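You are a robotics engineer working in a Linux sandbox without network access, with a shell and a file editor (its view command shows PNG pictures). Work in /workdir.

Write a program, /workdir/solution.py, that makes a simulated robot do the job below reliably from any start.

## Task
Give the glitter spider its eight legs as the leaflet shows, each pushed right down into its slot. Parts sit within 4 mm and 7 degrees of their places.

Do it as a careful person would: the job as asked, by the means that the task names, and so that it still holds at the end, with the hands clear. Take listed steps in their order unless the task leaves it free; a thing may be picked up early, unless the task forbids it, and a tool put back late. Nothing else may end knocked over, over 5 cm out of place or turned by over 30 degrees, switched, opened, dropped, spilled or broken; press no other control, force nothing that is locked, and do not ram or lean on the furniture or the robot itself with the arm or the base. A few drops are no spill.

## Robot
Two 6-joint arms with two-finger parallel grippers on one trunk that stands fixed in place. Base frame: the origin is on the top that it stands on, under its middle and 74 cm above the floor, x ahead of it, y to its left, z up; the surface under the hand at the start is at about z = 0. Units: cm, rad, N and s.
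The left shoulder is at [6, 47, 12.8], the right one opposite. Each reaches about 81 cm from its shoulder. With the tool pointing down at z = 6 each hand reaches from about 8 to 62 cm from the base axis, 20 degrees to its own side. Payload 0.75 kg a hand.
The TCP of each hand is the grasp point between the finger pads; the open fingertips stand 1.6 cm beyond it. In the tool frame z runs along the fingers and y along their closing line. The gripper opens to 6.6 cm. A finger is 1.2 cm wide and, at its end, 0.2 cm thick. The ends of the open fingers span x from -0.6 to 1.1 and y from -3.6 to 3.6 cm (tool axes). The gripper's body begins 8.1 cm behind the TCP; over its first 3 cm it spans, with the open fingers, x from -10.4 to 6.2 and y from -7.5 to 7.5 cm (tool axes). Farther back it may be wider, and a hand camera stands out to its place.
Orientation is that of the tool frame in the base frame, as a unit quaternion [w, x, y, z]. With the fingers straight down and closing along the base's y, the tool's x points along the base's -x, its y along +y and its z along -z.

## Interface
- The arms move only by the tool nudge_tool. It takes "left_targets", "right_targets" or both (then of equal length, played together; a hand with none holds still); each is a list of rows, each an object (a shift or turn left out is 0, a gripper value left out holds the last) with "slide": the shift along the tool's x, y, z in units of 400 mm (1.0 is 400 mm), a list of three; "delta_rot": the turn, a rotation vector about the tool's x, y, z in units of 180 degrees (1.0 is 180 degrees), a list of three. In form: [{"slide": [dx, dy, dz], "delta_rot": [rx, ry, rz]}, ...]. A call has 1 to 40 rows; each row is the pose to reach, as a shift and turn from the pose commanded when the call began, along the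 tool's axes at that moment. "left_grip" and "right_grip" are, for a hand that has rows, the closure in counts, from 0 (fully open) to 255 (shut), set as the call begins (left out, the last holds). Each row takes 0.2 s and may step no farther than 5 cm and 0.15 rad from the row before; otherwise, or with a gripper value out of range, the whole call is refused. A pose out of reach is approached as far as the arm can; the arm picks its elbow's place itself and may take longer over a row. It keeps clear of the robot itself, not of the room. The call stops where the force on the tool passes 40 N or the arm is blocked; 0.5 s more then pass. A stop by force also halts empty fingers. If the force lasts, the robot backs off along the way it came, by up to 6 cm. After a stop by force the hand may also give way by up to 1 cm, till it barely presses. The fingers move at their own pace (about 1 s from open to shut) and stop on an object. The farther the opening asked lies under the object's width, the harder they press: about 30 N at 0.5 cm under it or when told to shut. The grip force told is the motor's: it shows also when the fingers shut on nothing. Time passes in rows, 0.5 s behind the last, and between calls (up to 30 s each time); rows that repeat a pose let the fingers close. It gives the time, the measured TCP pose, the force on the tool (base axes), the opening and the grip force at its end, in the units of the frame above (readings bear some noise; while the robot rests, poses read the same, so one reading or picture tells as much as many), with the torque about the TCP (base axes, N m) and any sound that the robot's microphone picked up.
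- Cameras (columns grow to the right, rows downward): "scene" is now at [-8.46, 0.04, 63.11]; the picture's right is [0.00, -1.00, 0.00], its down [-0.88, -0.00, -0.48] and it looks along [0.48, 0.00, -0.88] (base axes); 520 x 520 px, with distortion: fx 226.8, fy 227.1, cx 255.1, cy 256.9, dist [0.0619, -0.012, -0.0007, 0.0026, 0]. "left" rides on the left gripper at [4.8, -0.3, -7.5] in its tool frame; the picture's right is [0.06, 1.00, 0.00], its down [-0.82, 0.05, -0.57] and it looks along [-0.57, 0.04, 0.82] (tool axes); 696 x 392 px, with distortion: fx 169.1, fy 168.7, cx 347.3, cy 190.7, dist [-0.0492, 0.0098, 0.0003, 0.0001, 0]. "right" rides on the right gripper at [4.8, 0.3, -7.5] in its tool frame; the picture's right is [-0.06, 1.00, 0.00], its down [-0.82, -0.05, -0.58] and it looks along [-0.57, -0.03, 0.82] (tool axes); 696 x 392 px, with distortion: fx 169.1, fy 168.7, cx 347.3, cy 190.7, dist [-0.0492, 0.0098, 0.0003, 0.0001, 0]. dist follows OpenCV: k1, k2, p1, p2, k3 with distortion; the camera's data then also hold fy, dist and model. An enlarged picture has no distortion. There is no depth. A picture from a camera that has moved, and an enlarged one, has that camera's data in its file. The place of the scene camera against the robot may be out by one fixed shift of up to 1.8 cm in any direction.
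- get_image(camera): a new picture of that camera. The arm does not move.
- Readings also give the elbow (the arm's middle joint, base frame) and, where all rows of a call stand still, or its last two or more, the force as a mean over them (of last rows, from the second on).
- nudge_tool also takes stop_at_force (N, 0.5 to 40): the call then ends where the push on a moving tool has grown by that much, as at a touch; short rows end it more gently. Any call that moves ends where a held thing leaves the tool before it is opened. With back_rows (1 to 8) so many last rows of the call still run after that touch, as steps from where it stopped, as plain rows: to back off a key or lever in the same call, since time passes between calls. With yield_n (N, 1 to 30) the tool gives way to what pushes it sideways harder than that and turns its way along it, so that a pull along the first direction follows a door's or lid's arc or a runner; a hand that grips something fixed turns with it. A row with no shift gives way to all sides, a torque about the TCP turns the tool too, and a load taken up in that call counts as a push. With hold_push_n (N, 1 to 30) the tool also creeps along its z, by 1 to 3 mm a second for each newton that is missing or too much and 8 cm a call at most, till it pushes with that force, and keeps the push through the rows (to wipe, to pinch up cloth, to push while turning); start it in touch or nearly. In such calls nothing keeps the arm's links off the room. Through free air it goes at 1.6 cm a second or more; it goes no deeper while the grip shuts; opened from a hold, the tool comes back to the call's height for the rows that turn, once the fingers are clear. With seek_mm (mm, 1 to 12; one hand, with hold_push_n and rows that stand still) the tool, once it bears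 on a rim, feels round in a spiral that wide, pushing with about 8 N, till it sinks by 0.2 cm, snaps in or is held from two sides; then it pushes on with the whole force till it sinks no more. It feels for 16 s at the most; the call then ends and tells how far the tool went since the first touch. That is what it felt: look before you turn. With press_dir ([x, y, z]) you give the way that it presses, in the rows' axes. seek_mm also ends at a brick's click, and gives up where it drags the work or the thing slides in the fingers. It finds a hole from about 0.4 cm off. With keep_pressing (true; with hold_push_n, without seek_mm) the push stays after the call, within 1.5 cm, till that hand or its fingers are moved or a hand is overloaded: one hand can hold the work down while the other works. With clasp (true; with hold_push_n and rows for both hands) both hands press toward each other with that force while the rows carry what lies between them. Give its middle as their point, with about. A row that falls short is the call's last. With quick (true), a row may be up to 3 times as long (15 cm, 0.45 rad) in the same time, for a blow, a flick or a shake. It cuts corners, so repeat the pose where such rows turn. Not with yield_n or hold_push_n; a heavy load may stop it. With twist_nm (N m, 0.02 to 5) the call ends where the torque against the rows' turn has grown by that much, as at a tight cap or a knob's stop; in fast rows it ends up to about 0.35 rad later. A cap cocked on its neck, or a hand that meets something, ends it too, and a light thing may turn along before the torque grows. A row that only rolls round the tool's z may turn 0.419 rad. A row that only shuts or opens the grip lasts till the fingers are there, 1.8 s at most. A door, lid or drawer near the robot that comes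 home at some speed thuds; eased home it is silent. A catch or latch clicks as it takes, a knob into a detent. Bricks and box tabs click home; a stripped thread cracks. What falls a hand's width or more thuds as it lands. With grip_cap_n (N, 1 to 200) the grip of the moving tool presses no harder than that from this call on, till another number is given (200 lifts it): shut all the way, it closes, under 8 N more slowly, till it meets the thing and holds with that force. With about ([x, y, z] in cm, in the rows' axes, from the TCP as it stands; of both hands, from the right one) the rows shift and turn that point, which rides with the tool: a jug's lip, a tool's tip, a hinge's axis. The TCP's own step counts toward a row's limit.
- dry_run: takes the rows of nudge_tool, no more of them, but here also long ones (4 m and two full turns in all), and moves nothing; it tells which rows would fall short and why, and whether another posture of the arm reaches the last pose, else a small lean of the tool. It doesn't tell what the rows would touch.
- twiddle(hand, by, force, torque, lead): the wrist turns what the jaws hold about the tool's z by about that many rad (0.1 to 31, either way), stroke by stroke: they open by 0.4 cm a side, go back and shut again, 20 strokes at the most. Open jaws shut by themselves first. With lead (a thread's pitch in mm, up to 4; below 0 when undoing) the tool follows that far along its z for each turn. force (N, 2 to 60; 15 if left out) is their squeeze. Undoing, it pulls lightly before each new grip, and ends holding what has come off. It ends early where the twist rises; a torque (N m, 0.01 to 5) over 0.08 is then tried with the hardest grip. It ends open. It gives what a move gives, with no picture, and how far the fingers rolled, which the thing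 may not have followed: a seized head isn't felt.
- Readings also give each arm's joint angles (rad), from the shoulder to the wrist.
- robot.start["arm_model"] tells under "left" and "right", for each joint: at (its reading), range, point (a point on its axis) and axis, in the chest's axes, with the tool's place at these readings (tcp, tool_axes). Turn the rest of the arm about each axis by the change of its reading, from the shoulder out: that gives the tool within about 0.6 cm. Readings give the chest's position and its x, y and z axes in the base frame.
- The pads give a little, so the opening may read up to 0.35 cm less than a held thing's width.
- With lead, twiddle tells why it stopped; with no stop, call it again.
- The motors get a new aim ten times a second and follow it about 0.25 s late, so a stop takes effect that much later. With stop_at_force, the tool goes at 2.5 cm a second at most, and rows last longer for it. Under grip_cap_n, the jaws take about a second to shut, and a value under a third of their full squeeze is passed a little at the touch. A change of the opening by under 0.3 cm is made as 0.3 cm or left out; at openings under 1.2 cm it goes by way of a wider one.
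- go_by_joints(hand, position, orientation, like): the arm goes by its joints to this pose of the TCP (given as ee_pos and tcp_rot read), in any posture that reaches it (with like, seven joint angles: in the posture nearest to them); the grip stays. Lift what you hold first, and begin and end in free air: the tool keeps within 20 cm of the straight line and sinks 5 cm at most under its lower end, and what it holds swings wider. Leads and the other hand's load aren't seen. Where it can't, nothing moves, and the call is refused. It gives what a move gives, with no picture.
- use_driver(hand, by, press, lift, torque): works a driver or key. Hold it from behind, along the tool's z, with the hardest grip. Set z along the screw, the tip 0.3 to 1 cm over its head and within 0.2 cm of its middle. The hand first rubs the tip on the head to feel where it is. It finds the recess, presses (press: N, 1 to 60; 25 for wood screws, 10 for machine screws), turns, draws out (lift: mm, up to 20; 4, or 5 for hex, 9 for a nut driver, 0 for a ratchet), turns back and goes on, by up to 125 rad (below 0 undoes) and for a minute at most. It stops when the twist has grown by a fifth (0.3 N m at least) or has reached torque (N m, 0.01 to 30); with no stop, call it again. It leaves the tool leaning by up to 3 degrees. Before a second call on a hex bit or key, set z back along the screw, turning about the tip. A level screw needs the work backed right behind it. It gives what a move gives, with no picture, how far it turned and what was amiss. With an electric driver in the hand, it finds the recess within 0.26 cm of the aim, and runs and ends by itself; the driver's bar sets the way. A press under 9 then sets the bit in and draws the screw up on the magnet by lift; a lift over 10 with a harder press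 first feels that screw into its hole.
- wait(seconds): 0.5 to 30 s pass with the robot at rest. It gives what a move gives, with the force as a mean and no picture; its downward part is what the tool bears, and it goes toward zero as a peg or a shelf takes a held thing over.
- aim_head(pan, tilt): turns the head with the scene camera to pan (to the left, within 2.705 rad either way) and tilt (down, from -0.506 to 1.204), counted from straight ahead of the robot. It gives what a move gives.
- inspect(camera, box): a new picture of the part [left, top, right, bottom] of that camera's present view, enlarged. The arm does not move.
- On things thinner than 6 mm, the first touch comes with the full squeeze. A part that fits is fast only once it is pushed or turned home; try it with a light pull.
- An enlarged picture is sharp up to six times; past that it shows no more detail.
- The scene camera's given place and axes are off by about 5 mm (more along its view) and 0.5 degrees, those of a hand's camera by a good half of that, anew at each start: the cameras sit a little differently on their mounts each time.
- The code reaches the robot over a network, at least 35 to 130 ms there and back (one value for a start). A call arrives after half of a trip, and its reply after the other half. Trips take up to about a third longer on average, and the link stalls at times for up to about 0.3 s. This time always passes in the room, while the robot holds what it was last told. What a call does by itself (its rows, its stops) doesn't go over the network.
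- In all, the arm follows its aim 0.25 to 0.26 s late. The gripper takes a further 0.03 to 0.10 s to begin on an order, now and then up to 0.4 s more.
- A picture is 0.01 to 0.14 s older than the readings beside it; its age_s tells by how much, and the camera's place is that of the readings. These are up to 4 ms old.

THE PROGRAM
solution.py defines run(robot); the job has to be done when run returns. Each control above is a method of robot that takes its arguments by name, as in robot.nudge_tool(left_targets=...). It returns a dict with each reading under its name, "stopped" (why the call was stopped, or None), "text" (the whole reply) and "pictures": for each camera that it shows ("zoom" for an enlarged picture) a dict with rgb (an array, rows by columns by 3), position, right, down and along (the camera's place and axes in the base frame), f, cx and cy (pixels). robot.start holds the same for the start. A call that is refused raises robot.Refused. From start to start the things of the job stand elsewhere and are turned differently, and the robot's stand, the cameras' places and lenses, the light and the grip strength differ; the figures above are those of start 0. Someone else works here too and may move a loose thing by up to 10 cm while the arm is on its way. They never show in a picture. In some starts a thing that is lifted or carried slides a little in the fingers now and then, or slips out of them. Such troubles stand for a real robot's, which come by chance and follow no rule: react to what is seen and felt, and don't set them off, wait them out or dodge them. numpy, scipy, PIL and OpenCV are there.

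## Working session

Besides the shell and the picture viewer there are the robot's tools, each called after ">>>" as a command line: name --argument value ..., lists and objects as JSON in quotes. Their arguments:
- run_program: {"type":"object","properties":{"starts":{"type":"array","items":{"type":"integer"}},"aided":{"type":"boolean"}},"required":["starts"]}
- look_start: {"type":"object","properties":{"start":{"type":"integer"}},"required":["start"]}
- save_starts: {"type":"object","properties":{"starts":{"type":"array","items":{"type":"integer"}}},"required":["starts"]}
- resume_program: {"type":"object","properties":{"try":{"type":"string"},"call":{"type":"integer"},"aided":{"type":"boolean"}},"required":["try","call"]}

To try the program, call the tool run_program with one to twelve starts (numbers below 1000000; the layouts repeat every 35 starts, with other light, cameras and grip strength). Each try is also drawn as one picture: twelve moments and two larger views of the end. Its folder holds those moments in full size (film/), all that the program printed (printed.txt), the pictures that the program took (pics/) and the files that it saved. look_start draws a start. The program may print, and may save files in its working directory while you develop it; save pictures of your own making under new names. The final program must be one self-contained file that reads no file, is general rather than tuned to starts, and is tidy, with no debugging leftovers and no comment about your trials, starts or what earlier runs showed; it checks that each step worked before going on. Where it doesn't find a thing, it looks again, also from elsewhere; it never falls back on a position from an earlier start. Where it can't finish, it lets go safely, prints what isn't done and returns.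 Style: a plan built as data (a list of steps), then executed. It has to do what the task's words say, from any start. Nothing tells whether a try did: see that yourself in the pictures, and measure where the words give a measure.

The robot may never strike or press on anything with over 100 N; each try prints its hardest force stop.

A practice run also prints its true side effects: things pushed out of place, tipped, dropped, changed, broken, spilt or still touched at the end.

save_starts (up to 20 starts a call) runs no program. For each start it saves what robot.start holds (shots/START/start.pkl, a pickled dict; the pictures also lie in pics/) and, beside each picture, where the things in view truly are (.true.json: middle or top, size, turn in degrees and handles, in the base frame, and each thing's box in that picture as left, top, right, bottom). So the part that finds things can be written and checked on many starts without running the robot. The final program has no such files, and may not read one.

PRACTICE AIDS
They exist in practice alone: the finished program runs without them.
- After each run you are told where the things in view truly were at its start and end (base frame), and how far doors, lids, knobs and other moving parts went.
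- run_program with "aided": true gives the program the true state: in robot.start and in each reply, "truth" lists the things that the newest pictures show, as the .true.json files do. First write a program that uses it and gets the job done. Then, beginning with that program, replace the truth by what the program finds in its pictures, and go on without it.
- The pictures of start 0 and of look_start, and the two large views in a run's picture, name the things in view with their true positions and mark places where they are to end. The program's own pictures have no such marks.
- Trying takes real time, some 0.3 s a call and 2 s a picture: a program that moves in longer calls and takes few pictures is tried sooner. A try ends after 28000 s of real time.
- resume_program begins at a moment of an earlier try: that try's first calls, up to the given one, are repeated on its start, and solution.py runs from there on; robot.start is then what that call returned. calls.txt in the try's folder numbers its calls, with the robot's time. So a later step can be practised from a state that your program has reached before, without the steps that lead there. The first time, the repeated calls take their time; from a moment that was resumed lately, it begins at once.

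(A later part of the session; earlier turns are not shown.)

```bash
cd /workdir && cat src/2_see.py
```

```text
# --------------------------------------------------------------------------------------- pictures

def ramp(value, low, high):
    return np.clip((value - low) / (high - low), 0, 1)


def shade(rgb, name):
    """How much (0 to 1) balanced colours look "long" or "short" (a leg's), "plain" (neither), "wood" or "dark"."""
    r, g, b = rgb[..., 0], rgb[..., 1], rgb[..., 2]
    red, warm, blue = (r - g) / (r + g + 12), (r - b) / (r + b + 12), (b - g) / (b + g + 12)
    if name == "long":
        return ramp(blue, .08, .17) * ramp(red, .01, .06)
    if name == "short":
        return ramp(red - .28 * warm, .065, .105) * ramp(warm, .12, .22) * ramp(red, .13, .19)
    plain = (1 - shade(rgb, "long")) * (1 - shade(rgb, "short"))
    if name == "wood":
        return plain * ramp(warm, .08, .16)
    return plain * ramp(rgb.mean(-1), 95, 70) if name == "dark" else plain


def sample(image, pixels):
    pixels = np.float32(pixels)
    return cv2.remap(image, pixels[..., 0], pixels[..., 1], cv2.INTER_LINEAR, borderMode=cv2.BORDER_REPLICATE)


class View:
    """A picture with its camera's lens and pose."""

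    def __init__(self, picture, gain=1.0):
        self.rgb = np.float32(picture["rgb"] * np.float32(gain))
        self.size = np.array(self.rgb.shape[1::-1])
        self.focal = np.array([picture["f"], picture.get("fy", picture["f"])])
        self.centre = np.array([picture["cx"], picture["cy"]])
        self.lens = np.zeros(5) if picture.get("dist") is None else np.array(picture["dist"], float)
        u, _, v = np.linalg.svd(np.array([picture["right"], picture["down"], picture["along"]], float).T)
        self.pose = pose(u @ v, picture["position"])
        self.shades = {}

    def pixels(self, points):
        local = place(inverse(self.pose), points)
        depth = np.maximum(local[..., 2], 1e-3)
        x, y = local[..., 0] / depth, local[..., 1] / depth
        k1, k2, p1, p2, k3 = self.lens
        r2 = np.minimum(x * x + y * y, 8)
        swell = 1 + r2 * (k1 + r2 * (k2 + r2 * k3))
        return np.stack([x * swell + 2 * p1 * x * y + p2 * (r2 + 2 * x * x),
                         y * swell + 2 * p2 * x * y + p1 * (r2 + 2 * y * y)], -1) * self.focal + self.centre

    def holds(self, pixels, margin=0.0):
        return ((pixels >= margin) & (pixels <= self.size - 1 - margin)).all(-1)

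    def cells(self, points):
        """The rows and columns of the pixels nearest to these points."""
        return tuple(np.moveaxis(np.int32(np.clip(np.rint(self.pixels(points)), 0, self.size - 1)), -1, 0)[::-1])

    def shade(self, name):
        if name not in self.shades:
            self.shades[name] = np.float32(shade(cv2.GaussianBlur(self.rgb, (0, 0), 0.8), name))
        return self.shades[name]

    def layer(self, name, cells, cell):
        """A shade on a level grid of cells; a "line" is narrow and darker than its surroundings, a "hole" much so."""
        pixels, darkness = self.pixels(cells), {"line": (.92, .75), "hole": (.75, .55)}.get(name)
        if not darkness:
            return sample(self.shade(name), pixels) * self.holds(pixels)
        grey = sample(self.rgb.mean(2), pixels) + 5
        surroundings = cv2.morphologyEx(grey, cv2.MORPH_CLOSE, np.ones((2 * int(.8 / cell) + 1,) * 2))
        return np.float32(ramp(grey / surroundings, *darkness)) * self.layer("plain", cells, cell)

    def box(self, points, margin=0):
        pixels = self.pixels(points)
        low = np.clip(pixels.min(0) - margin, 0, self.size - 20)
        return [int(value) for value in (*low, *np.clip(pixels.max(0) + margin, low + 20, self.size))]

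    def white_balance(self):
        """The gains that turn the table a neutral grey."""
        pixels = self.pixels(grid((8, 42), (-16, 16), 1.0))
        shown = self.holds(pixels)
        colours = sample(self.rgb, pixels)[shown] if shown.sum() > 100 else self.rgb.reshape(-1, 3)
        light = colours.sum(1)
        return 160 / np.median(colours[light >= np.median(light)], 0)


def grid(xs, ys, cell):
    x, y = np.meshgrid(np.arange(xs[0], xs[1], cell), np.arange(ys[0], ys[1], cell), indexing="ij")
    return np.stack([x, y, 0 * x], -1)


# ---------------------------------------------------------------------------------- coarse search

def scan(views, marks, stances, xs, ys, cell, most=1):
    """The best (score, pose) of a thing that may stand in any of the stances anywhere over xs by ys.

    Marks are (points of the thing, shade, weight): each should show that shade, or not, if the weight is negative.
    """
    pad = int(max(np.linalg.norm(points, axis=1).max() for points, _, _ in marks) / cell) + 2
    cells = grid((xs[0] - pad * cell, xs[1] + pad * cell), (ys[0] - pad * cell, ys[1] + pad * cell), cell)
    rows, columns = cells.shape[0] - 2 * pad, cells.shape[1] - 2 * pad
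    layers = {}

    def layer(name, storey):
        if (name, storey) not in layers:
            layers[name, storey] = np.max([view.layer(name, cells + [0, 0, storey * cell], cell) for view in views], 0)
        return layers[name, storey]

    best, which = np.full((rows, columns), -9, np.float32), np.zeros((rows, columns), int)
    for index, stance in enumerate(stances):
        score = np.zeros((rows, columns), np.float32)
        for points, name, weight in marks:
            for i, j, storey in np.rint(place(stance, points) / cell).astype(int):
                score += np.float32(weight / len(points)) * layer(name, storey)[pad + i:, pad + j:][:rows, :columns]
        score = cv2.GaussianBlur(score, (0, 0), 0.8)
        which[score > best] = index
        np.maximum(best, score, out=best)
    found = []
    for _ in range(most):
        i, j = np.unravel_index(best.argmax(), best.shape)
        found.append((float(best[i, j]), level(*cells[pad + i, pad + j]) @ stances[which[i, j]]))
        cv2.circle(best, (int(j), int(i)), int(2 / cell), -9, -1)
    return found


def leg_marks(kind):
    """The leg's colour along its middle, out to its tips, and not beyond them; another leg may hide a part."""
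    spine, foot = upright(along(SPINE[kind], 24)), SPINE[kind][-1]
    tips = np.array([(-.7, .3), (.9, .3), foot, SPINE[kind][2] + (0, .5)])
    beyond = np.array([(-1.7, 0), (-1.4, -.6), foot + (.7, -1.2), foot + (1.3, -.6)])
    return [(spine, kind, 0.7), (upright(tips), kind, 0.3), (upright(beyond), kind, -0.3),
            (spine[::2], "short" if kind == "long" else "long", 0.35)]


def body_marks(fitted):
    """The free slots in the top between the dark head and tail, and the legs that are in."""
    bearings = np.array([slot.bearing for slot in SLOTS if slot not in fitted])
    between = np.array([0, 56, 90, 123, 180, -56, -90, -123]) * DEG
    round_about = np.arange(6) * 60 * DEG
    share = 0.6 / len(SLOTS)
    marks = [(HEAD + ring(1.0, round_about), "dark", 0.2), (TAIL + ring(1.6, round_about, 2.6), "dark", 0.2),
             (np.r_[ring(3.6, between), ring(1.0, round_about)], "hole", -0.7)]
    if len(bearings):
        marks.append((np.r_[ring(SLOT_RING - .4, bearings), ring(SLOT_RING + .4, bearings)], "hole",
                      share * len(bearings)))
    return marks + [(place(seat(slot), upright(along(SPINE[slot.kind], 10))), slot.kind, share) for slot in fitted]


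# ----------------------------------------------------------------------------------- fits to edges

# Points of a model's edges, where the picture has them, the edges' normals there, and which were found.
Edges = namedtuple("Edges", "points pixels normals found")
Fit = namedtuple("Fit", "pose count share")
FLAT = 0.13  # the sine of the angle under which a leg's face loses its colour


def behind_leg(kind, eye, points):
    """Which points a leg hides from the eye, all in the leg's frame."""
    outline, ray = OUTLINE[kind], points - eye
    across = np.where(np.abs(ray[:, 1]) < 1e-9, 1e-9, ray[:, 1])
    faces = (np.array([[-1], [1]]) * (LEG_THICKNESS / 2 - .01) - eye[1]) / across
    enter = np.maximum(faces.min(0), 0)[:, None]
    leave = np.minimum(faces.max(0), 1 - .06 / np.linalg.norm(ray, axis=1))[:, None]
    side, start = np.roll(outline, -1, 0) - outline, outline - eye[[0, 2]]
    cross = ray[:, [0]] * side[:, 1] - ray[:, [2]] * side[:, 0]
    cross = np.where(np.abs(cross) < 1e-12, 1e-12, cross)
    on_ray = (start[:, 0] * side[:, 1] - start[:, 1] * side[:, 0]) / cross
    on_side = (start[:, 0] * ray[:, [2]] - start[:, 1] * ray[:, [0]]) / cross
    meets = (on_side >= 0) & (on_side < 1)
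    pierced = (meets & (on_ray > enter) & (on_ray < leave)).any(1)
    ends_inside = (meets & (on_ray > leave)).sum(1) % 2 == 1
    return (enter < leave)[:, 0] & (pierced | ends_inside)


def in_sight(view, points, legs):
    clear = np.ones(len(points), bool)
    for leg in legs:
        to_leg = inverse(leg.pose)
        clear &= ~behind_leg(leg.kind, place(to_leg, view.pose[:3, 3]), place(to_leg, points))
    return clear


def cross_sections(view, frame, points, tangents, outward, length):
    """The picture's colours on short lines across a model's edges, from inside to outside."""
    pixels = view.pixels(place(frame, points))
    tangent = view.pixels(place(frame, points + .01 * tangents)) - pixels
    tangent /= np.linalg.norm(tangent, axis=1)[:, None] + 1e-12
    normals = np.c_[-tangent[:, 1], tangent[:, 0]]
    normals[((view.pixels(place(frame, points + .01 * outward)) - pixels) * normals).sum(1) < 0] *= -1
    steps = np.arange(-length, length + .01, .25)
    lines = pixels[:, None] + steps[None, :, None] * normals[:, None]
    colours = sum(sample(view.rgb, lines + k * tangent[:, None]) for k in (-1, 0, 1)) / 3
    return pixels, normals, steps, colours


def peaks(steps, contrast, merit):
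    """For each line the place of the best edge, to a fraction of a pixel, with its index and its contrast."""
    index = np.arange(len(merit)), merit.argmax(1)
    near = np.abs(steps - steps[index[1]][:, None]) < 1.5
    weight = np.maximum(contrast - .35 * contrast[index][:, None], 0) * near + 1e-9
    return (weight * steps).sum(1) / weight.sum(1), index, contrast[index]


def body_edges(fitted, held=()):
    """Measures the rims of the free slots and of the top, where no fitted or held leg is in the way."""
    points, tangents = [], []
    slot_corners = np.array([[-1, -1, 0], [1, -1, 0], [1, 1, 0], [-1, 1, 0]]) * [SLOT_LENGTH / 2, SLOT_WIDTH / 2, 0]
    for slot in SLOTS:
        rim = place(seat(slot), slot_corners)
        for a, b, count in zip(rim, np.roll(rim, -1, 0), (10, 6, 10, 6)) if slot not in fitted else ():
            points += [a + part * (b - a) for part in np.linspace(.12, .88, count)]
            tangents += [(b - a) / np.linalg.norm(b - a)] * count
    bearings = np.r_[32:150:3, 212:330:3] * DEG
    on_rim = np.arange(len(points) + len(bearings)) >= len(points)
    points = np.array(points + list(ring(BODY_RADIUS, bearings)))
    tangents = np.array(tangents + list(ring(1, bearings + np.pi / 2)))
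    inward = np.cross([0, 0, 1], tangents)

    def measure(view, frame, reach):
        keep = view.holds(view.pixels(place(frame, points)), reach + 2)
        for aside in (.08, -.12):
            keep &= in_sight(view, place(frame, points + aside * inward), seated_legs(frame, fitted) + moved(frame, held))
        if not keep.any():
            return None
        pixels, normals, steps, colours = cross_sections(view, frame, points[keep], tangents[keep], inward[keep],
                                                         reach + 1)
        grey = colours.mean(2)
        contrast = grey[:, :-4] - grey[:, 4:]
        contrast = np.where(on_rim[keep, None], np.abs(contrast), contrast)
        shift, _, strength = peaks(steps[2:-2], contrast, contrast * np.exp(-.5 * (steps[2:-2] / reach) ** 2))
        return Edges(points[keep], pixels + shift[:, None] * normals, normals, strength > 7)

    return measure


def leg_contour(kind, eye):
    """Points on a leg's edges as seen from the eye: their tangents, outward ways and whether they bound its colour.

    A face that is seen at a flat angle mirrors its surroundings, so there the crease before it is taken instead.
    """
    outline, half = OUTLINE[kind], LEG_THICKNESS / 2
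    sides = np.roll(outline, -1, 0) - outline
    lengths = np.linalg.norm(sides, axis=1)
    normals = np.c_[sides[:, 1], -sides[:, 0]] / lengths[:, None]
    distances = np.linalg.norm(eye - upright(outline + sides / 2), axis=1)
    slants = ((eye[[0, 2]] - outline) * normals).sum(1) / distances
    facing, vague = slants > FLAT, (slants <= FLAT) & (slants * lengths > .15)
    rows = []
    for i, (corner, (dx, dz), (nx, nz)) in enumerate(zip(outline, sides, normals)):
        for y in (-half, half):
            slant = (eye[1] * np.sign(y) - half) / distances[i]
            if (slant > FLAT) != facing[i] and lengths[i] > .3:
                count = max(1, int(lengths[i] / (.125 if i < len(ROOT) else .25)))
                outward = (nx, np.sign(y), nz) if not 0 < slant <= FLAT else (0, np.sign(y), 0)
                for part in ((np.arange(count) + .5) / count * (lengths[i] - .16) + .08) / lengths[i]:
                    rows.append((corner[0] + part * dx, y, corner[1] + part * dz, -nz, 0, nx, *outward,
                                 not .01 < slant <= FLAT))
        bounds = facing[i] != facing[i - 1]
        if (bounds and not vague[i] and not vague[i - 1]) or (facing[i] and normals[i] @ normals[i - 1] < .6):
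            ox, oz = normals[i] + normals[i - 1]
            rows += [(corner[0], y, corner[1], 0, 1, 0, ox, 0, oz, bounds) for y in np.linspace(-.26, .26, 7)]
    rows = np.array(rows, float)
    return rows[:, :3], rows[:, 3:6], rows[:, 6:9], rows[:, 9] > 0


def leg_edges(kind, bare_tab=False, others=(), root_only=False):
    """Measures a leg's edges; those of its wooden tab only if that is out of any slot.

    Others are legs that may hide it, posed in its own frame.
    """

    def measure(view, frame, reach):
        eye = place(inverse(frame), view.pose[:3, 3])
        points, tangents, outward, bounds = leg_contour(kind, eye)
        on_tab = (points[:, 0] < 3) & (points[:, 2] < -.03)
        on_seam = (points[:, 0] < 3) & (np.abs(points[:, 2]) <= .03)
        keep = ~behind_leg(kind, eye, points + .01 * outward) & (bare_tab | ~on_tab)
        keep &= view.holds(view.pixels(place(frame, points)), reach + 3)
        if root_only:
            keep &= np.linalg.norm(points, axis=1) < 2
        keep &= in_sight(view, place(frame, points), moved(frame, others))
        if not keep.any():
            return None
        on_tab, on_seam, bounds = on_tab[keep], on_seam[keep], (bounds | on_tab)[keep]
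        pixels, normals, steps, colours = cross_sections(view, frame, points[keep], tangents[keep], outward[keep],
                                                         reach + 2.5)
        change, steps = colours[:, 12:-8] - colours[:, 8:-12], steps[10:-10]
        contrast = np.linalg.norm(change - change.mean(2, keepdims=True) * on_tab[:, None, None], axis=2)
        tint = np.where(on_tab[:, None], shade(colours, "wood"), shade(colours, kind))
        inner, outer = tint[:, :-20], tint[:, 20:]
        gate = np.select([on_seam[:, None], bounds[:, None]], [np.abs(inner - outer), inner * (1 - outer)], inner)
        shift, index, strength = peaks(steps, contrast, contrast * gate * np.exp(-.7 * (steps / reach) ** 2))
        found = (gate[index] > .4) & (strength > np.where(on_tab, 3, 6)) & (bounds | on_seam | (reach < 5))
        return Edges(points[keep], pixels + shift[:, None] * normals, normals, found)

    return measure


def seat_edges(slot, fitted, held=(), root_only=False):
    """Measures the leg in this slot, among the other fitted ones and a held one (posed in the body frame)."""
    others = seated_legs(np.eye(4), [other for other in fitted if other != slot]) + list(held)
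    return leg_edges(slot.kind, False, moved(inverse(seat(slot)), others), root_only)


def joined(parts):
    """Measures several parts, each a measure and a pose, as one thing."""

    def measure(view, frame, reach):
        seen = [edges._replace(points=place(where, edges.points)) for part, where in parts
                for edges in [part(view, frame @ where, reach)] if edges is not None]
        return Edges(*map(np.concatenate, zip(*seen))) if seen else None

    return measure


def spider_edges(fitted, held=(), root_only=False):
    return joined([(body_edges(fitted, held), np.eye(4))]
                  + [(seat_edges(slot, fitted, held, root_only), seat(slot)) for slot in fitted])


def fit(measure, views, guess, spread, reaches=(16, 10, 6, 4, 2.5, 2.5)):
    """Moves a model from the guess, which may be out by about the spread (a twist), till its edges match."""
    frame, stiffness = guess, np.diag(1 / np.square(spread))
    for reach in reaches:
        seen = [(view, edges) for view in views for edges in [measure(view, frame, reach)] if edges is not None]
        if not seen:
            return Fit(guess, 0, 0.0)
        found = np.concatenate([edges.found for _, edges in seen])

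        def misses(trial):
            return np.concatenate([((edges.pixels - view.pixels(place(trial, edges.points))) * edges.normals).sum(1)
                                   for view, edges in seen])

        for narrowing in (2, 3.5, 5, 6.5):
            miss = misses(frame)
            slopes = np.stack([(miss - misses(frame @ from_twist(axis * 1e-4))) / 1e-4 for axis in np.eye(6)], 1)
            weight = found / (1 + (miss * narrowing / reach) ** 2) / (.24 * reach) ** 2
            frame = frame @ from_twist(np.linalg.solve(slopes.T @ (slopes * weight[:, None]) + stiffness,
                                                       slopes.T @ (weight * miss) - stiffness @ offset(guess, frame)))
    matched = found & (np.abs(misses(frame)) < 0.9)
    return Fit(frame, int(matched.sum()), float(matched.mean()))


def best_fit(measure, views, guesses, *arguments):
    return max((fit(measure, views, guess, *arguments) for guess in guesses), key=lambda match: match.count)


# ----------------------------------------------------------------------------------------- finders

# All that a fallen leg is told from and taken from among; stands are all legs as they stood in the boards.
Known = namedtuple("Known", "body legs stands leaflet")


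def best_view(views, point):
    return min(views, key=lambda view: np.abs(view.pixels(point) / view.size - .5).max())


def find_legs(views, xs, ys, known):
    """The legs that stand in a board, the clearest first, but for the known ones."""
    stances = [level(z=BOARD_TOP, yaw=yaw) for yaw in np.arange(0, 360, 3) * DEG]
    candidates = []
    for kind in OUTLINE:
        for score, guess in scan(views, leg_marks(kind), stances, xs, ys, .25, most=14):
            view = best_view(views, place(guess, (4, 0, 3)))
            if score > .6:
                match = fit(leg_edges(kind), [view], guess, (1, 1, .2, .01, .01, .2), (8, 5, 3, 2.5))
                candidates.append((match, kind, view))
    legs = []
    for match, kind, view in sorted(candidates, key=lambda candidate: -candidate[0].share):
        spine = place(match.pose, upright(along(SPINE[kind], 20)))
        eye = view.pose[:3, 3]
        unclaimed = in_sight(view, eye + 2 * (spine - eye), [leg for leg in known + legs if leg.kind == kind])
        if match.share > .45 and match.count > 40 and unclaimed.mean() > .55:
            legs.append(Leg(kind, match.pose))
    return legs


def find_body(views, xs, ys, fitted, heights=(BODY_TOP,), yaws=np.arange(0, 360, 5) * DEG, cell=.25):
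    stances = [level(z=z, yaw=yaw) for z in heights for yaw in yaws]
    return scan(views, body_marks(fitted), stances, xs, ys, cell)[0]


def find_leaflet(views):
    """The middle of the leaflet's foot: a long line with the bare table before it."""
    foot = along(np.array([(0, -LEAFLET_WIDTH / 2, 0), (0, LEAFLET_WIDTH / 2, 0)]), 43)
    marks = [(foot, "line", 1), (np.concatenate([foot - (x, 0, 0) for x in (1, 2, 3)]), "line", -2),
             (foot[[0, 1, -2, -1]] * 1.15, "line", -.3)]
    return scan(views, marks, [level(yaw=yaw) for yaw in np.arange(-10, 11) * DEG], (36, 60), (-18, 18), .2)[0][1]


def around(frame, doubt):
    """The ranges of x and of y within the doubt of a pose."""
    return [(middle - doubt, middle + doubt) for middle in frame[:2, 3]]


def moved(frame, legs):
    return [Leg(leg.kind, frame @ leg.pose) for leg in legs]


def seated_legs(body, slots):
    return [Leg(slot.kind, body @ seat(slot)) for slot in slots]


def distance_between(leg, other):
    """How far two legs' middle lines are apart where they are farthest."""
    return np.linalg.norm(place(leg.pose, upright(SPINE[leg.kind])) - place(other.pose, upright(SPINE[other.kind])),
                          axis=1).max()


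def unexplained(view, kind, known):
    """Where a view has this kind's colour apart from the known things, and where these may hide it."""
    covered = np.zeros(view.size[::-1], np.uint8)
    balls = [(point, 1.0) for leg in known.legs for point in place(leg.pose, upright(along(SPINE[leg.kind], 40)))]
    balls += [(place(known.body, TAIL), TAIL_RADIUS + .3)] * (kind == "short")
    for middle, radius in balls:
        rim = view.pixels(middle + ring(radius, np.arange(12) * 30 * DEG) @ view.pose[:3, :3].T)
        if view.holds(rim).any():
            cv2.fillConvexPoly(covered, np.int32(rim), 1)
    coloured = view.shade(kind) > .5
    other = view.shade("short" if kind == "long" else "long") > .5
    return coloured & (covered == 0), coloured & (covered > 0) | other


def stray_spots(views, kind, known):
    """Up to three places with unexplained colour, the most first; the leaflet's drawings don't count."""
    cells, amount = grid((-12, 62), (-64, 64), .25) + (0, 0, 2.5), 0
    behind, aside, _ = np.moveaxis(place(inverse(known.leaflet), cells), -1, 0)
    for view in views:
        loose = unexplained(view, kind, known)[0][view.cells(cells)] & view.holds(view.pixels(cells))
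        loose &= (behind < -1) | (np.abs(aside) > LEAFLET_WIDTH / 2 + 1.5 * behind)
        amount = np.maximum(amount, cv2.GaussianBlur(np.float32(loose), (0, 0), 14))
    tops = (amount > .012) & (amount == cv2.dilate(amount, np.ones((61, 61))))
    dbg("spots", cells[tops][np.argsort(-amount[tops])[:3], :2].ravel(), np.sort(amount[tops])[::-1][:3] * 100)  #dbg
    return cells[tops][np.argsort(-amount[tops])[:3]]


def stray_guesses(views, kind, known, spot):
    """A few legs near the spot whose middle lines lie on unexplained colour in all views.

    Random poses on that colour climb toward it, while the worst are dropped and the steps get finer.
    """
    random, middle = np.random.default_rng(0), upright(SPINE[kind]).mean(0)
    spine = upright(along(SPINE[kind], 20)) - middle
    cells = random.uniform((*spot[:2] - 13, 0), (*spot[:2] + 13, 13), (200000, 3))
    maps, votes = [], 0
    for view in views:
        loose, hidden = unexplained(view, kind, known)
        votes = votes + loose[view.cells(cells)] * view.holds(view.pixels(cells))
        maps.append((cv2.distanceTransform(np.uint8(~loose), cv2.DIST_L2, 3), hidden))
    if votes.max() < 2:
        return []

    def merit(turns, places, slack):
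        points = spine @ turns.transpose(0, 2, 1) + places[:, None]
        total, count = 0, 1e-6
        for view, (gaps, hidden) in zip(views, maps):
            index, shown = view.cells(points), view.holds(view.pixels(points))
            gap = gaps[index] * np.linalg.norm(points - view.pose[:3, 3], axis=2) / view.focal[0]
            total, count = total + shown * np.maximum(1 - gap / slack, .4 * hidden[index]), count + shown
        return (total / count).mean(1) - np.maximum(-points[..., 2].min(1), 0)

    turns = Rotation.random(5000, random).as_matrix()
    places = random.choice(cells[votes >= 2], len(turns))
    places -= (turns @ random.choice(spine, len(turns))[..., None])[..., 0]
    for slack, rounds, kept in ((3, 6, 1500), (2, 16, 500), (1, 30, 200), (.5, 50, 200)):
        scores = merit(turns, places, slack)
        for _ in range(rounds):
            size = slack * random.uniform(.05, .5, (len(turns), 1))
            new_turns = Rotation.from_rotvec(random.normal(size=places.shape) * size / 4).as_matrix() @ turns
            new_places = places + random.normal(size=places.shape) * size
            new_scores = merit(new_turns, new_places, slack)
            won = new_scores >= scores
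            turns[won], places[won], scores[won] = new_turns[won], new_places[won], new_scores[won]
        best = np.argsort(-scores)[:kept]
        turns, places, scores = turns[best], places[best], scores[best]
    guesses = []
    for turn, at in zip(turns[scores > .5], places[scores > .5]):
        guess = Leg(kind, pose(turn, at) @ level(*-middle))
        if all(distance_between(guess, other) > 2 for other in guesses + known.legs):
            guesses.append(guess)
    dbg("guesses", len(guesses), scores[0])  #dbg
    return guesses[:6]


def fit_stray(views, leg, known, doubt, reaches):
    measure = leg_edges(leg.kind, True, moved(inverse(leg.pose), known.legs))
    return fit(measure, views, leg.pose, doubt * np.array([1, 1, 1, .2, .2, .2]), reaches)
```

```bash
cd /workdir && cat src/3_room.py src/3_stray.py
```

```text
# ----------------------------------------------------------------------------------- room to work

SIDES = {"left": 1, "right": -1}
EASY_REACH, EASY_ROLL = 55.5, 172 * DEG
MAST_FOOT = 6.0
MAST_CLEARANCE = 19.0  # of the body's middle, so that a hand over any slot stays off the camera's mast


def shoulder(side):
    return np.array([6.0, 47.0 * SIDES[side]])


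def bearing_from(side, xy):
    away = xy - shoulder(side)
    return np.arctan2(away[..., 1], away[..., 0])


def arm_margin(side, xy, yaw):
    """How far (about cm) a hand that points down at this place and yaw is from the ends of its reach and its roll."""
    roll = np.abs(wrap(yaw - bearing_from(side, xy)))
    return np.minimum(EASY_REACH - np.linalg.norm(xy - shoulder(side), axis=-1), (EASY_ROLL - roll) / (4 * DEG))


def nearer_side(frame):
    return "left" if frame[1, 3] > 0 else "right"


def carried(spots, point):
    """Where a point of the body lies, for each spot (x, y, yaw) of the body."""
    c, s = np.cos(spots[:, 2]), np.sin(spots[:, 2])
    return spots[:, :2] + np.c_[c * point[0] - s * point[1], s * point[0] + c * point[1]]


def spot_of(frame):
    return np.array([frame[0, 3], frame[1, 3], heading(frame)])


def discs(slots):
    """The spider with legs in these slots as (middle, radius) of balls in the body frame."""
    balls = [(HEAD, HEAD_RADIUS), (TAIL, TAIL_RADIUS), (np.array([0, 0, -1.0]), BODY_RADIUS)]
    return balls + [(point, 0.5) for slot in slots for point in place(seat(slot), upright(along(SPINE[slot.kind], 12)))]


class Table:
    """How far each place on the table is from anything but the spider."""

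    XS, YS, CELL = (-4, 60), (-44, 44), 0.25

    def __init__(self, views, body, fitted):
        cells = grid(self.XS, self.YS, self.CELL)
        taken = np.zeros(cells.shape[:2], bool)
        for view in views:
            pixels = view.pixels(cells)
            colour = cv2.GaussianBlur(sample(cv2.GaussianBlur(view.rgb, (0, 0), 1), pixels), (0, 0), 0.8)
            grey = colour.mean(2)
            lines = grey < .88 * cv2.morphologyEx(grey, cv2.MORPH_CLOSE, np.ones((7, 7)))
            taken |= view.holds(pixels, 8) & (lines | (grey < 50) | (np.ptp(colour, axis=2) > .25 * grey + 8))
        eye = views[0].pose[:3, 3]
        rays = (cells - eye) / np.linalg.norm(cells - eye, axis=2, keepdims=True)
        for middle, radius in discs(fitted):
            middle = place(body, middle)
            taken &= np.linalg.norm(np.cross(rays, middle - eye), axis=2) > radius + 1.2
            taken &= np.linalg.norm(cells[..., :2] - middle[:2], axis=2) > radius + 1.0
        _, labels, stats, _ = cv2.connectedComponentsWithStats(np.uint8(taken))
        taken &= stats[labels, cv2.CC_STAT_AREA] > 30
        taken |= np.linalg.norm(cells, axis=2) < MAST_FOOT
        self.gaps = cv2.distanceTransform(np.uint8(~taken), cv2.DIST_L2, 5) * self.CELL

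    def gap(self, xy):
        index = np.rint((xy - (self.XS[0], self.YS[0])) / self.CELL).astype(int)
        index = np.clip(index, 0, np.array(self.gaps.shape) - 1)
        return self.gaps[index[..., 0], index[..., 1]]

    def clearance(self, spots, slots):
        return np.min([self.gap(carried(spots, middle)) - radius for middle, radius in discs(slots)], 0)


class Planner:
    """Chooses the body's place and the arm for each slot; the holder's side has the next slot's leg in hand."""

    def __init__(self, table, fitted, legs, holder):
        self.table, self.fitted, self.legs, self.holder = table, fitted, legs, holder
        self.empty = [slot for slot in SLOTS if slot not in fitted]

    def share_out(self, spots, kind):
        """For each spot, the best way to share the empty slots of a kind between the arms: margins and sides."""
        slots = [slot for slot in self.empty if slot.kind == kind]
        supply = [nearer_side(leg.pose) for leg in self.legs if leg.kind == kind]
        ways = [way for way in itertools.product(SIDES, repeat=len(slots))
                if slots[0] != self.empty[0] or self.holder in (None, way[0])]
        lacks = [sum(max(0, way.count(side) - supply.count(side)) for side in SIDES) for way in ways]
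        ways = [way for way, lack in zip(ways, lacks) if lack == min(lacks)]
        margin = {(side, slot): arm_margin(side, carried(spots, (seat(slot) @ thigh_hold(slot))[:2, 3]),
                                           spots[:, 2] + slot.bearing) for side in SIDES for slot in slots}
        margins = np.array([[margin[side, slot] for side, slot in zip(way, slots)] for way in ways])
        worth = margins.min(1) + 0.01 * margins.mean(1)
        return worth.max(0), [ways[index] for index in worth.argmax(0)]

    def next_side(self, here):
        return self.share_out(here[None], self.empty[0].kind)[1][0][0]

    def ease(self, spots):
        """The least margin, of room and of reach, that the rest of the job has with the body at each spot."""
        margins = [self.table.clearance(spots, SLOTS), np.linalg.norm(spots[:, :2], axis=1) - MAST_CLEARANCE]
        return np.min(margins + [self.share_out(spots, kind)[0] for kind in {slot.kind for slot in self.empty}], 0)

    def better_spots(self, here):
        """Spots with more ease to which the body can slide straight, the best first."""
        spots = np.array(list(itertools.product(np.arange(16, 36, .5), np.arange(-14, 14.1, .5),
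                                                here[2] + np.arange(-60, 61, 7.5) * DEG)))
        gain = np.minimum(self.ease(spots), 3.5) - self.ease(here[None])
        worth = gain - .03 * np.linalg.norm(spots[:, :2] - here[:2], axis=1) - .01 * np.abs(spots[:, 2] - here[2]) / DEG
        least = min(self.table.clearance(here[None], self.fitted)[0] - .3, 1.0)
        for index in np.argsort(-worth)[:3000]:
            way = np.linspace(here, spots[index], 30)
            if gain[index] > 0.7 and self.table.clearance(way, self.fitted).min() >= least:
                yield spots[index]

    def free_stance(self, side, body, near):
        """A level pose on the free table where this arm can stand a leg, if possible near the given pose."""
        spots = np.array(list(itertools.product(np.arange(6, 36.), np.arange(-38, 38.1), np.arange(0, 360, 15) * DEG)))
        margins = [np.linalg.norm(carried(spots, (x, 0)), axis=1) - 17 for x in (-3, 11)]
        for x, room in ((-3, 4), (1.5, 4.5), (6, 3), (11, 2.5)):
            xy = carried(spots, (x, 0))
            margins += [self.table.gap(xy) - room, xy[:, 0] - 3, 38 - xy[:, 0]]
            margins += [np.linalg.norm(xy - place(body, middle)[:2], axis=1) - radius - room
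                        for middle, radius in discs(self.fitted)]
            if x > 0:
                margins += [arm_margin(side, xy, spots[:, 2]) - 4, np.linalg.norm(xy - shoulder(side), axis=1) - 22]
        effort = np.linalg.norm(spots[:, :2] - near[:2, 3], axis=1) + 5 * np.abs(wrap(spots[:, 2] - heading(near)))
        x, y, yaw = spots[np.argmax(np.minimum(np.min(margins, 0), 1.5) - .02 * effort)]
        dbg("stance", x, y, yaw / DEG, np.min(margins, 0).max())  #dbg
        return level(x, y, 0, yaw)


# ----------------------------------------------------------------------- holds on a leg that fell

SLACK = 1.3  # how much wider than the leg the fingers come up to it
FINGERTIP = level(z=1.5)

# The tool in a leg's frame, the leg's width there, and how much less sure it is than a square hold.
Hold = namedtuple("Hold", "pose width risk")
Box = namedtuple("Box", "pose half")


def hand_boxes(frame):
    """A hand, from the fingertips to the wrist."""
    depths = [0, .5, 1.2, 2.2, 3.5, 5, 7, 9.7]
    fingers = [Box(frame @ level(.05 + .09 * far, 0, 1.6 - (near + far) / 2),
                   (.55 + .36 * far, (1 + SLACK) / 2 + min(.15 + .44 * far, 2.85), (far - near) / 2))
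               for near, far in zip(depths, depths[1:])]
    return fingers + [Box(frame @ level(-2.1, 0, -13.1), (8.3, 7.5, 5))]


def skin(box):
    steps = [np.linspace(-1, 1, 2 + int(half * 1.3)) for half in box.half]
    points = np.array(list(itertools.product(*steps)))
    return place(box.pose, points[np.abs(points).max(1) == 1] * box.half)


HAND_SKIN = np.concatenate([skin(box) for box in hand_boxes(np.eye(4))])


def hand_gaps(frames, boxes, balls=(), give=0.0, doubt=0.0):
    """The least gap that a hand has in each pose, less a margin that grows toward the wrist.

    The hand may rest on things by the give, and they may lie aside by the doubt.
    """
    points = np.array([place(frame, HAND_SKIN) for frame in frames]) + (0, 0, give)
    gaps = np.full(points.shape[:2], np.inf)
    for box in boxes:
        gaps = np.minimum(gaps, (np.abs(place(inverse(box.pose), points)) - box.half - (doubt, doubt, 0)).max(2))
    for middle, radius in balls:
        gaps = np.minimum(gaps, np.linalg.norm(points - middle, axis=2) - radius - doubt)
    return (gaps - .04 * np.minimum(1.6 - HAND_SKIN[:, 2], 10)).min(1)


def obstacles(known):
    """Boxes and balls round the table, the boards under the legs' stands, the leaflet, the robot and the spider."""
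    body, legs, stands, leaflet = known
    boxes = [Box(level(z=-50), (200, 200, 50)), Box(body @ level(z=-BODY_TOP / 2), (4.3, 4.3, BODY_TOP / 2)),
             Box(leaflet @ pitched(LEAFLET_LEAN) @ level(3, 0, 15), (3, LEAFLET_WIDTH / 2, 15)),
             Box(level(-3), (3 + MAST_FOOT, MAST_FOOT, 60))]
    boxes += [Box(level(*shoulder(side)), (7, 7, 20)) for side in SIDES]
    for stand in stands:
        boxes += [Box(stand.pose @ level(z=-2), (2, 3, 2)), Box(stand.pose @ level(5.25, 0, -3.6), (8.45, 3.45, .6))]
    balls = [(place(body, middle), radius) for middle, radius in discs([])[:2]]
    return boxes, balls + [(point, .6) for leg in legs for point in place(leg.pose, upright(along(SPINE[leg.kind], 20)))]


def face_holds(kind):
    return [Hold(level(*point) @ pitched(angle) @ hand(0, 0, 1.1, flip), LEG_THICKNESS, .1)
            for point in upright(along(SPINE[kind], 10))[1:-1]
            for angle in np.arange(0, 360, 20) * DEG for flip in (0, np.pi)]


def edge_holds(kind, places, leans=(0,), tips=(0,)):
    """Holds across the limbs, counted from the collar, from either face; the tool may lean along and tip over them."""
    holds = []
    for at, face, flip, lean, tip in itertools.product(places, (1, -1), (0, np.pi), leans, tips):
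        start, end = SPINE[kind][int(at):][:2]
        x, z = start + at % 1 * (end - start)
        width = 2 * cv2.pointPolygonTest(np.float32(OUTLINE[kind]), (x, z), True)
        frame = level(x, 0, z) @ pitched(-np.arctan2(*(end - start)[::-1])) @ from_twist((0, 0, 0, face * np.pi / 2, 0, 0))
        frame = frame @ level(z=.55 * abs(np.sin(lean)) - .5) @ pitched(lean) @ from_twist((0, 0, 0, tip, 0, 0))
        holds.append(Hold(frame @ hand(0, 0, 1.6, flip), width, abs(lean) / 2 + 2 * abs(tip)))
    return holds


def aims(slot):
    """The holds that a leg is handed on to: first the thigh hold, then those on the shin, which lead to it."""
    return [Hold(thigh_hold(slot), LEG_THICKNESS, 0)] + edge_holds(slot.kind, (3.3, 3.6))


def handover_margins(hold, others):
    """Above zero for each other pose at which a hand is clear of one at this hold, and about square to it."""
    return np.minimum(hand_gaps(others, hand_boxes(hold.pose)), 1.8 - 4 * np.abs(others[:, :3, 2] @ hold.pose[:3, 2]))


def ranked_holds(slot, leg, known, tried):
    """The holds on a fallen leg that have room: the sooner and surer they lead to the thigh hold, the earlier."""
    thigh, *shin = aims(slot)
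    holds = [thigh] + face_holds(leg.kind) + edge_holds(leg.kind, (.6, 1.5, 2.35, 2.65, 3.25, 3.5, 3.75),
                                                        np.arange(-2, 3) * 18 * DEG, (-.3, 0, .3))
    holds = [hold for hold in holds if (leg.pose @ hold.pose)[2, 2] < -np.cos(48 * DEG)]
    poses = np.array([hold.pose for hold in holds])
    frames = leg.pose @ poses
    gaps, spare = (hand_gaps(frames, *obstacles(known), give=.45, doubt=doubt) for doubt in (0, .8))
    handovers = np.select([[hold is thigh for hold in holds], handover_margins(thigh, poses) > .3,
                           np.max([handover_margins(hold, poses) for hold in shin], 0) > .3], [0, 1, 2], 2.5)
    costs = .6 * handovers + [hold.risk for hold in holds] + np.arccos(-frames[:, 2, 2]) / 2
    costs += sum(np.linalg.norm(frames[:, :3, 3] - frame[:3, 3], axis=1) < 2 for frame in tried)
    costs -= 3 * np.minimum(gaps, .3) + 1.5 * np.clip(spare, -.4, .3)
    dbg("holds", [f"n{handovers[i]} g{gaps[i]:.1f} s{spare[i]:.1f} r{holds[i].risk:.1f}" for i in np.argsort(costs)[:2]])  #dbg
    return [holds[index] for index in np.argsort(costs) if gaps[index] > -.8]


def meetings(given, taken, sign):
    """Poses of a leg in the air at which two hands lean toward each other, the giving one from this side."""
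    z, y = -given[:3, 2] - taken[:3, 2], sign * (taken[:3, 2] - given[:3, 2])
    axes = np.array([axis / np.linalg.norm(axis) for axis in (np.cross(y, z), y, z)])
    centred = pose(axes) @ level(*-(given[:3, 3] + taken[:3, 3]) / 2)
    return [level(24, 0, 25, yaw * DEG) @ pitched(-pitch * DEG) @ centred for yaw in (0, 20, -20) for pitch in (15, 0, 25)]
```

```bash
cd /workdir && cat src/4_arm.py
```

```text
# -------------------------------------------------------------------------------------- the robot

class Setback(Exception):
    """A step did not go as planned: the hands draw back, and it is tried again from a new look."""


class Link:
    """The robot, with its latest readings."""

    def __init__(self, robot):
        self.robot, self.state = robot, robot.start

    def call(self, control, **arguments):
        try:
            reply = getattr(self.robot, control)(**arguments)
        except self.robot.Refused as refusal:
            raise Setback(f"{control} was refused: {refusal}") from None
        if "left_ee_pos" in reply:
            self.state = reply
        dbg_call(control, arguments, reply)  #dbg
        return reply


class SceneCamera:
    def __init__(self, link):
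        self.link, self.shift = link, np.zeros(3)
        self.aimed, self.whole, self.gain = None, None, 1.0

    def aim(self, pan, tilt):
        if self.aimed != (pan, tilt):
            self.link.call("aim_head", pan=pan, tilt=tilt)
            self.whole = View(self.link.call("get_image", camera="scene")["pictures"]["scene"])
            self.aimed, self.gain = (pan, tilt), self.whole.white_balance()

    def look(self, points):
        reply = self.link.call("inspect", camera="scene", box=self.whole.box(points - self.shift))
        view = View(reply["pictures"]["zoom"], self.gain)
        view.pose[:3, 3] += self.shift
        return view


class Arm:
    """An arm whose true pose is its read one, corrected for its joints' zeros and its hand's mount."""

    JOINTS = [0, 1, 3, 4, 5, 6]
    STRETCH, WRIST, SHOULDER_HEIGHT = 60.0, 20.0, 12.8

    def __init__(self, link, side):
        self.link, self.side, self.sign = link, side, SIDES[side]
        self.model = link.robot.start["arm_model"][side]
        self.camera = View(link.robot.start["pictures"][side])
        self.gain = self.camera.white_balance()
        self.mount = inverse(self.reading()) @ self.camera.pose
        self.errors = np.zeros(12)
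        self.load = None  # a Leg, posed in the tool's frame

    def sense(self, name):
        return np.array(self.link.state[f"{self.side}_{name}"])

    def reading(self):
        w, x, y, z = self.sense("tcp_rot")
        return pose(Rotation.from_quat([x, y, z, w]).as_matrix(), self.sense("ee_pos"))

    def forward(self, angles):
        frame = level(z=self.SHOULDER_HEIGHT)
        for j in self.JOINTS:
            axis, point = np.array(self.model["axis"][j]), np.array(self.model["point"][j])
            turn = Rotation.from_rotvec(axis / np.linalg.norm(axis) * (angles[j] - self.model["at"][j])).as_matrix()
            frame = frame @ pose(turn, point - turn @ point)
        u, _, v = np.linalg.svd(np.array(self.model["tool_axes"]).T)
        return frame @ pose(u @ v, self.model["tcp"])

    def roll_at(self, frame, near=0.0):
        """About the last joint's angle at a pose, within half a turn of near."""
        roll = self.sign * (yaw_and_tilt(frame)[0] - bearing_from(self.side, frame[:2, 3]))
        return near + wrap(roll - near)

    def solve(self, target, roll):
        angles = np.array([-self.sign * bearing_from(self.side, target[:2, 3]), .2, 0, 1.2, 0, 1.7, roll])
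        scale = np.array([1, 1, 1, 20, 20, 20])
        for _ in range(12):
            frame = self.forward(angles)
            miss = offset(frame, target) * scale
            if np.abs(miss).max() < 1e-3:
                break
            slopes = np.stack([offset(frame, self.forward(angles + np.eye(7)[j] * 1e-5)) * scale / 1e-5
                               for j in self.JOINTS], 1)
            change = np.linalg.solve(slopes.T @ slopes + .01 * np.eye(6), slopes.T @ miss)
            angles[self.JOINTS] += change * min(1, .5 / np.abs(change).max())
        return angles

    def correction(self, angles, errors):
        """The true pose of the fingers in the frame of the read one."""
        zeros = np.insert(errors[:6], 2, 0)
        return inverse(self.forward(angles)) @ self.forward(angles + zeros)

    def tool(self):
        return self.reading() @ self.correction(self.sense("joint angles"), self.errors)

    def held(self):
        return [Leg(self.load.kind, self.tool() @ self.load.pose)] if self.load else []

    def learn(self, sightings, body):
        """Finds the errors from sightings (reading, joint angles, the body seen from the camera); returns the body."""
        noise = np.array([.06, .06, .06, .004, .004, .003])
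        likely = np.array([.012, .012, .012, .04, .04, .05, .2, .2, .2, .004, .004, .004, 1.5, 1.5, .012])

        def moved(guess):
            return body @ level(guess[12], guess[13], 0, guess[14])

        def misses(guess):
            seen = [reading @ self.correction(angles, guess) @ from_twist(guess[6:12]) @ self.mount @ sight
                    for reading, angles, sight in sightings]
            return np.concatenate([offset(moved(guess), frame) / noise for frame in seen] + [guess / likely])

        solution = least_squares(misses, np.r_[self.errors, 0, 0, 0])
        self.errors = solution.x[:12]
        return moved(solution.x), float(np.sqrt(np.mean(solution.fun ** 2)))

    def look(self, points):
        self.camera.pose = self.tool() @ from_twist(self.errors[6:]) @ self.mount
        reply = self.link.call("inspect", camera=self.side, box=self.camera.box(points, 3))
        view = View(reply["pictures"]["zoom"], self.gain)
        view.pose = self.camera.pose
        return view

    def within_reach(self, target):
        """The target, drawn toward the shoulder as far as the arm needs."""
        wrist = place(target, (0, 0, -self.WRIST)) - (*shoulder(self.side), self.SHOULDER_HEIGHT)
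        distance, most = np.linalg.norm(wrist[:2]), np.sqrt(self.STRETCH ** 2 - wrist[2] ** 2) - .7
        return level(*(wrist[:2] / distance * min(0, most - distance))) @ target

    def reaches(self, target):
        """Whether the arm gets to a pose with its joints well inside their ranges and its wrist bent."""
        if not np.allclose(self.within_reach(target), target):
            return False
        angles = self.solve(target, self.roll_at(target))
        low, high = np.array(self.model["range"]).T
        inside = np.minimum(angles - low, high - angles)[self.JOINTS].min()
        return inside > 6 * DEG and angles[5] > 20 * DEG and np.abs(offset(self.forward(angles), target)).max() < .01

    def path(self, target, pace):
        """Rows to a true pose: straight, with the last joint kept inside its range."""
        start, roll = self.reading(), self.sense("joint angles")[6]
        end_roll, limit = self.roll_at(target), self.model["range"][6][1] - .5 * DEG
        if abs(self.roll_at(target, roll) - roll) < 25 * DEG and abs(self.roll_at(target, roll)) < limit + 12 * DEG:
            end_roll = self.roll_at(target, roll)
        angles = self.solve(target, end_roll) - np.insert(self.errors[:6], 2, 0)
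        end = target @ inverse(self.correction(angles, self.errors))
        excess = angles[6] - np.clip(angles[6], -limit, limit)
        end = end @ level(yaw=self.sign * excess)

        first, last = (np.r_[frame[:3, 3], self.roll_at(frame, near), yaw_and_tilt(frame)[1]]
                       for frame, near in ((start, roll), (end, angles[6])))
        for count in itertools.count(max(1, int(np.ceil(np.linalg.norm(last[:3] - first[:3]) / pace)))):
            poses = [from_twist(np.delete(at, 3)) @ hand(0, 0, 0, bearing_from(self.side, at[:2]) + self.sign * at[3])
                     for at in np.linspace(first, last, count + 1)]
            if count > abs(last[3] - first[3]) and all(np.linalg.norm(offset(a, b)[3:]) < .13
                                                       for a, b in zip(poses, poses[1:])):
                return [offset(start, frame) for frame in poses[1:]]

    def send(self, rows, **options):
        options[f"{self.side}_targets"] = [{"slide": [float(value) for value in row[:3] / 40],
                                            "delta_rot": [float(value) for value in row[3:] / np.pi]} for row in rows]
        stopped = self.link.call("nudge_tool", **options)["stopped"]
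        if stopped:
            raise Setback(f"the {self.side} arm was stopped: {stopped}")

    def move(self, target, pace=3.0, **options):
        rows = self.path(target, pace)
        while len(rows) > 39:
            self.send(rows[:min(40, len(rows) // 2)], **options)
            rows = self.path(target, pace)
        self.send(rows + rows[-1:], **options)

    def shift(self, way, turn=(0, 0, 0), pace=0.25):
        """Moves the command by this much along the base's axes, wherever the tool has got to."""
        to_tool = self.tool()[:3, :3].T
        count = int(np.ceil(max(np.linalg.norm(way) / pace, np.linalg.norm(turn) / .1, 1)))
        rows = list(np.linspace(0, np.r_[to_tool @ way, to_tool @ turn], count + 1)[1:])
        self.send(rows + rows[-1:])

    def settle(self, target, tolerance):
        for _ in range(4):
            if np.abs(offset(self.tool(), target)[:3]).max() < tolerance:
                break
            self.move(target)

    def grip(self, width):
        """Sets the opening; returns what it has become."""
        self.send([np.zeros(6)], **{f"{self.side}_grip": int(round(255 * (1 - width / 6.6)))})
        return float(self.sense("width"))
```

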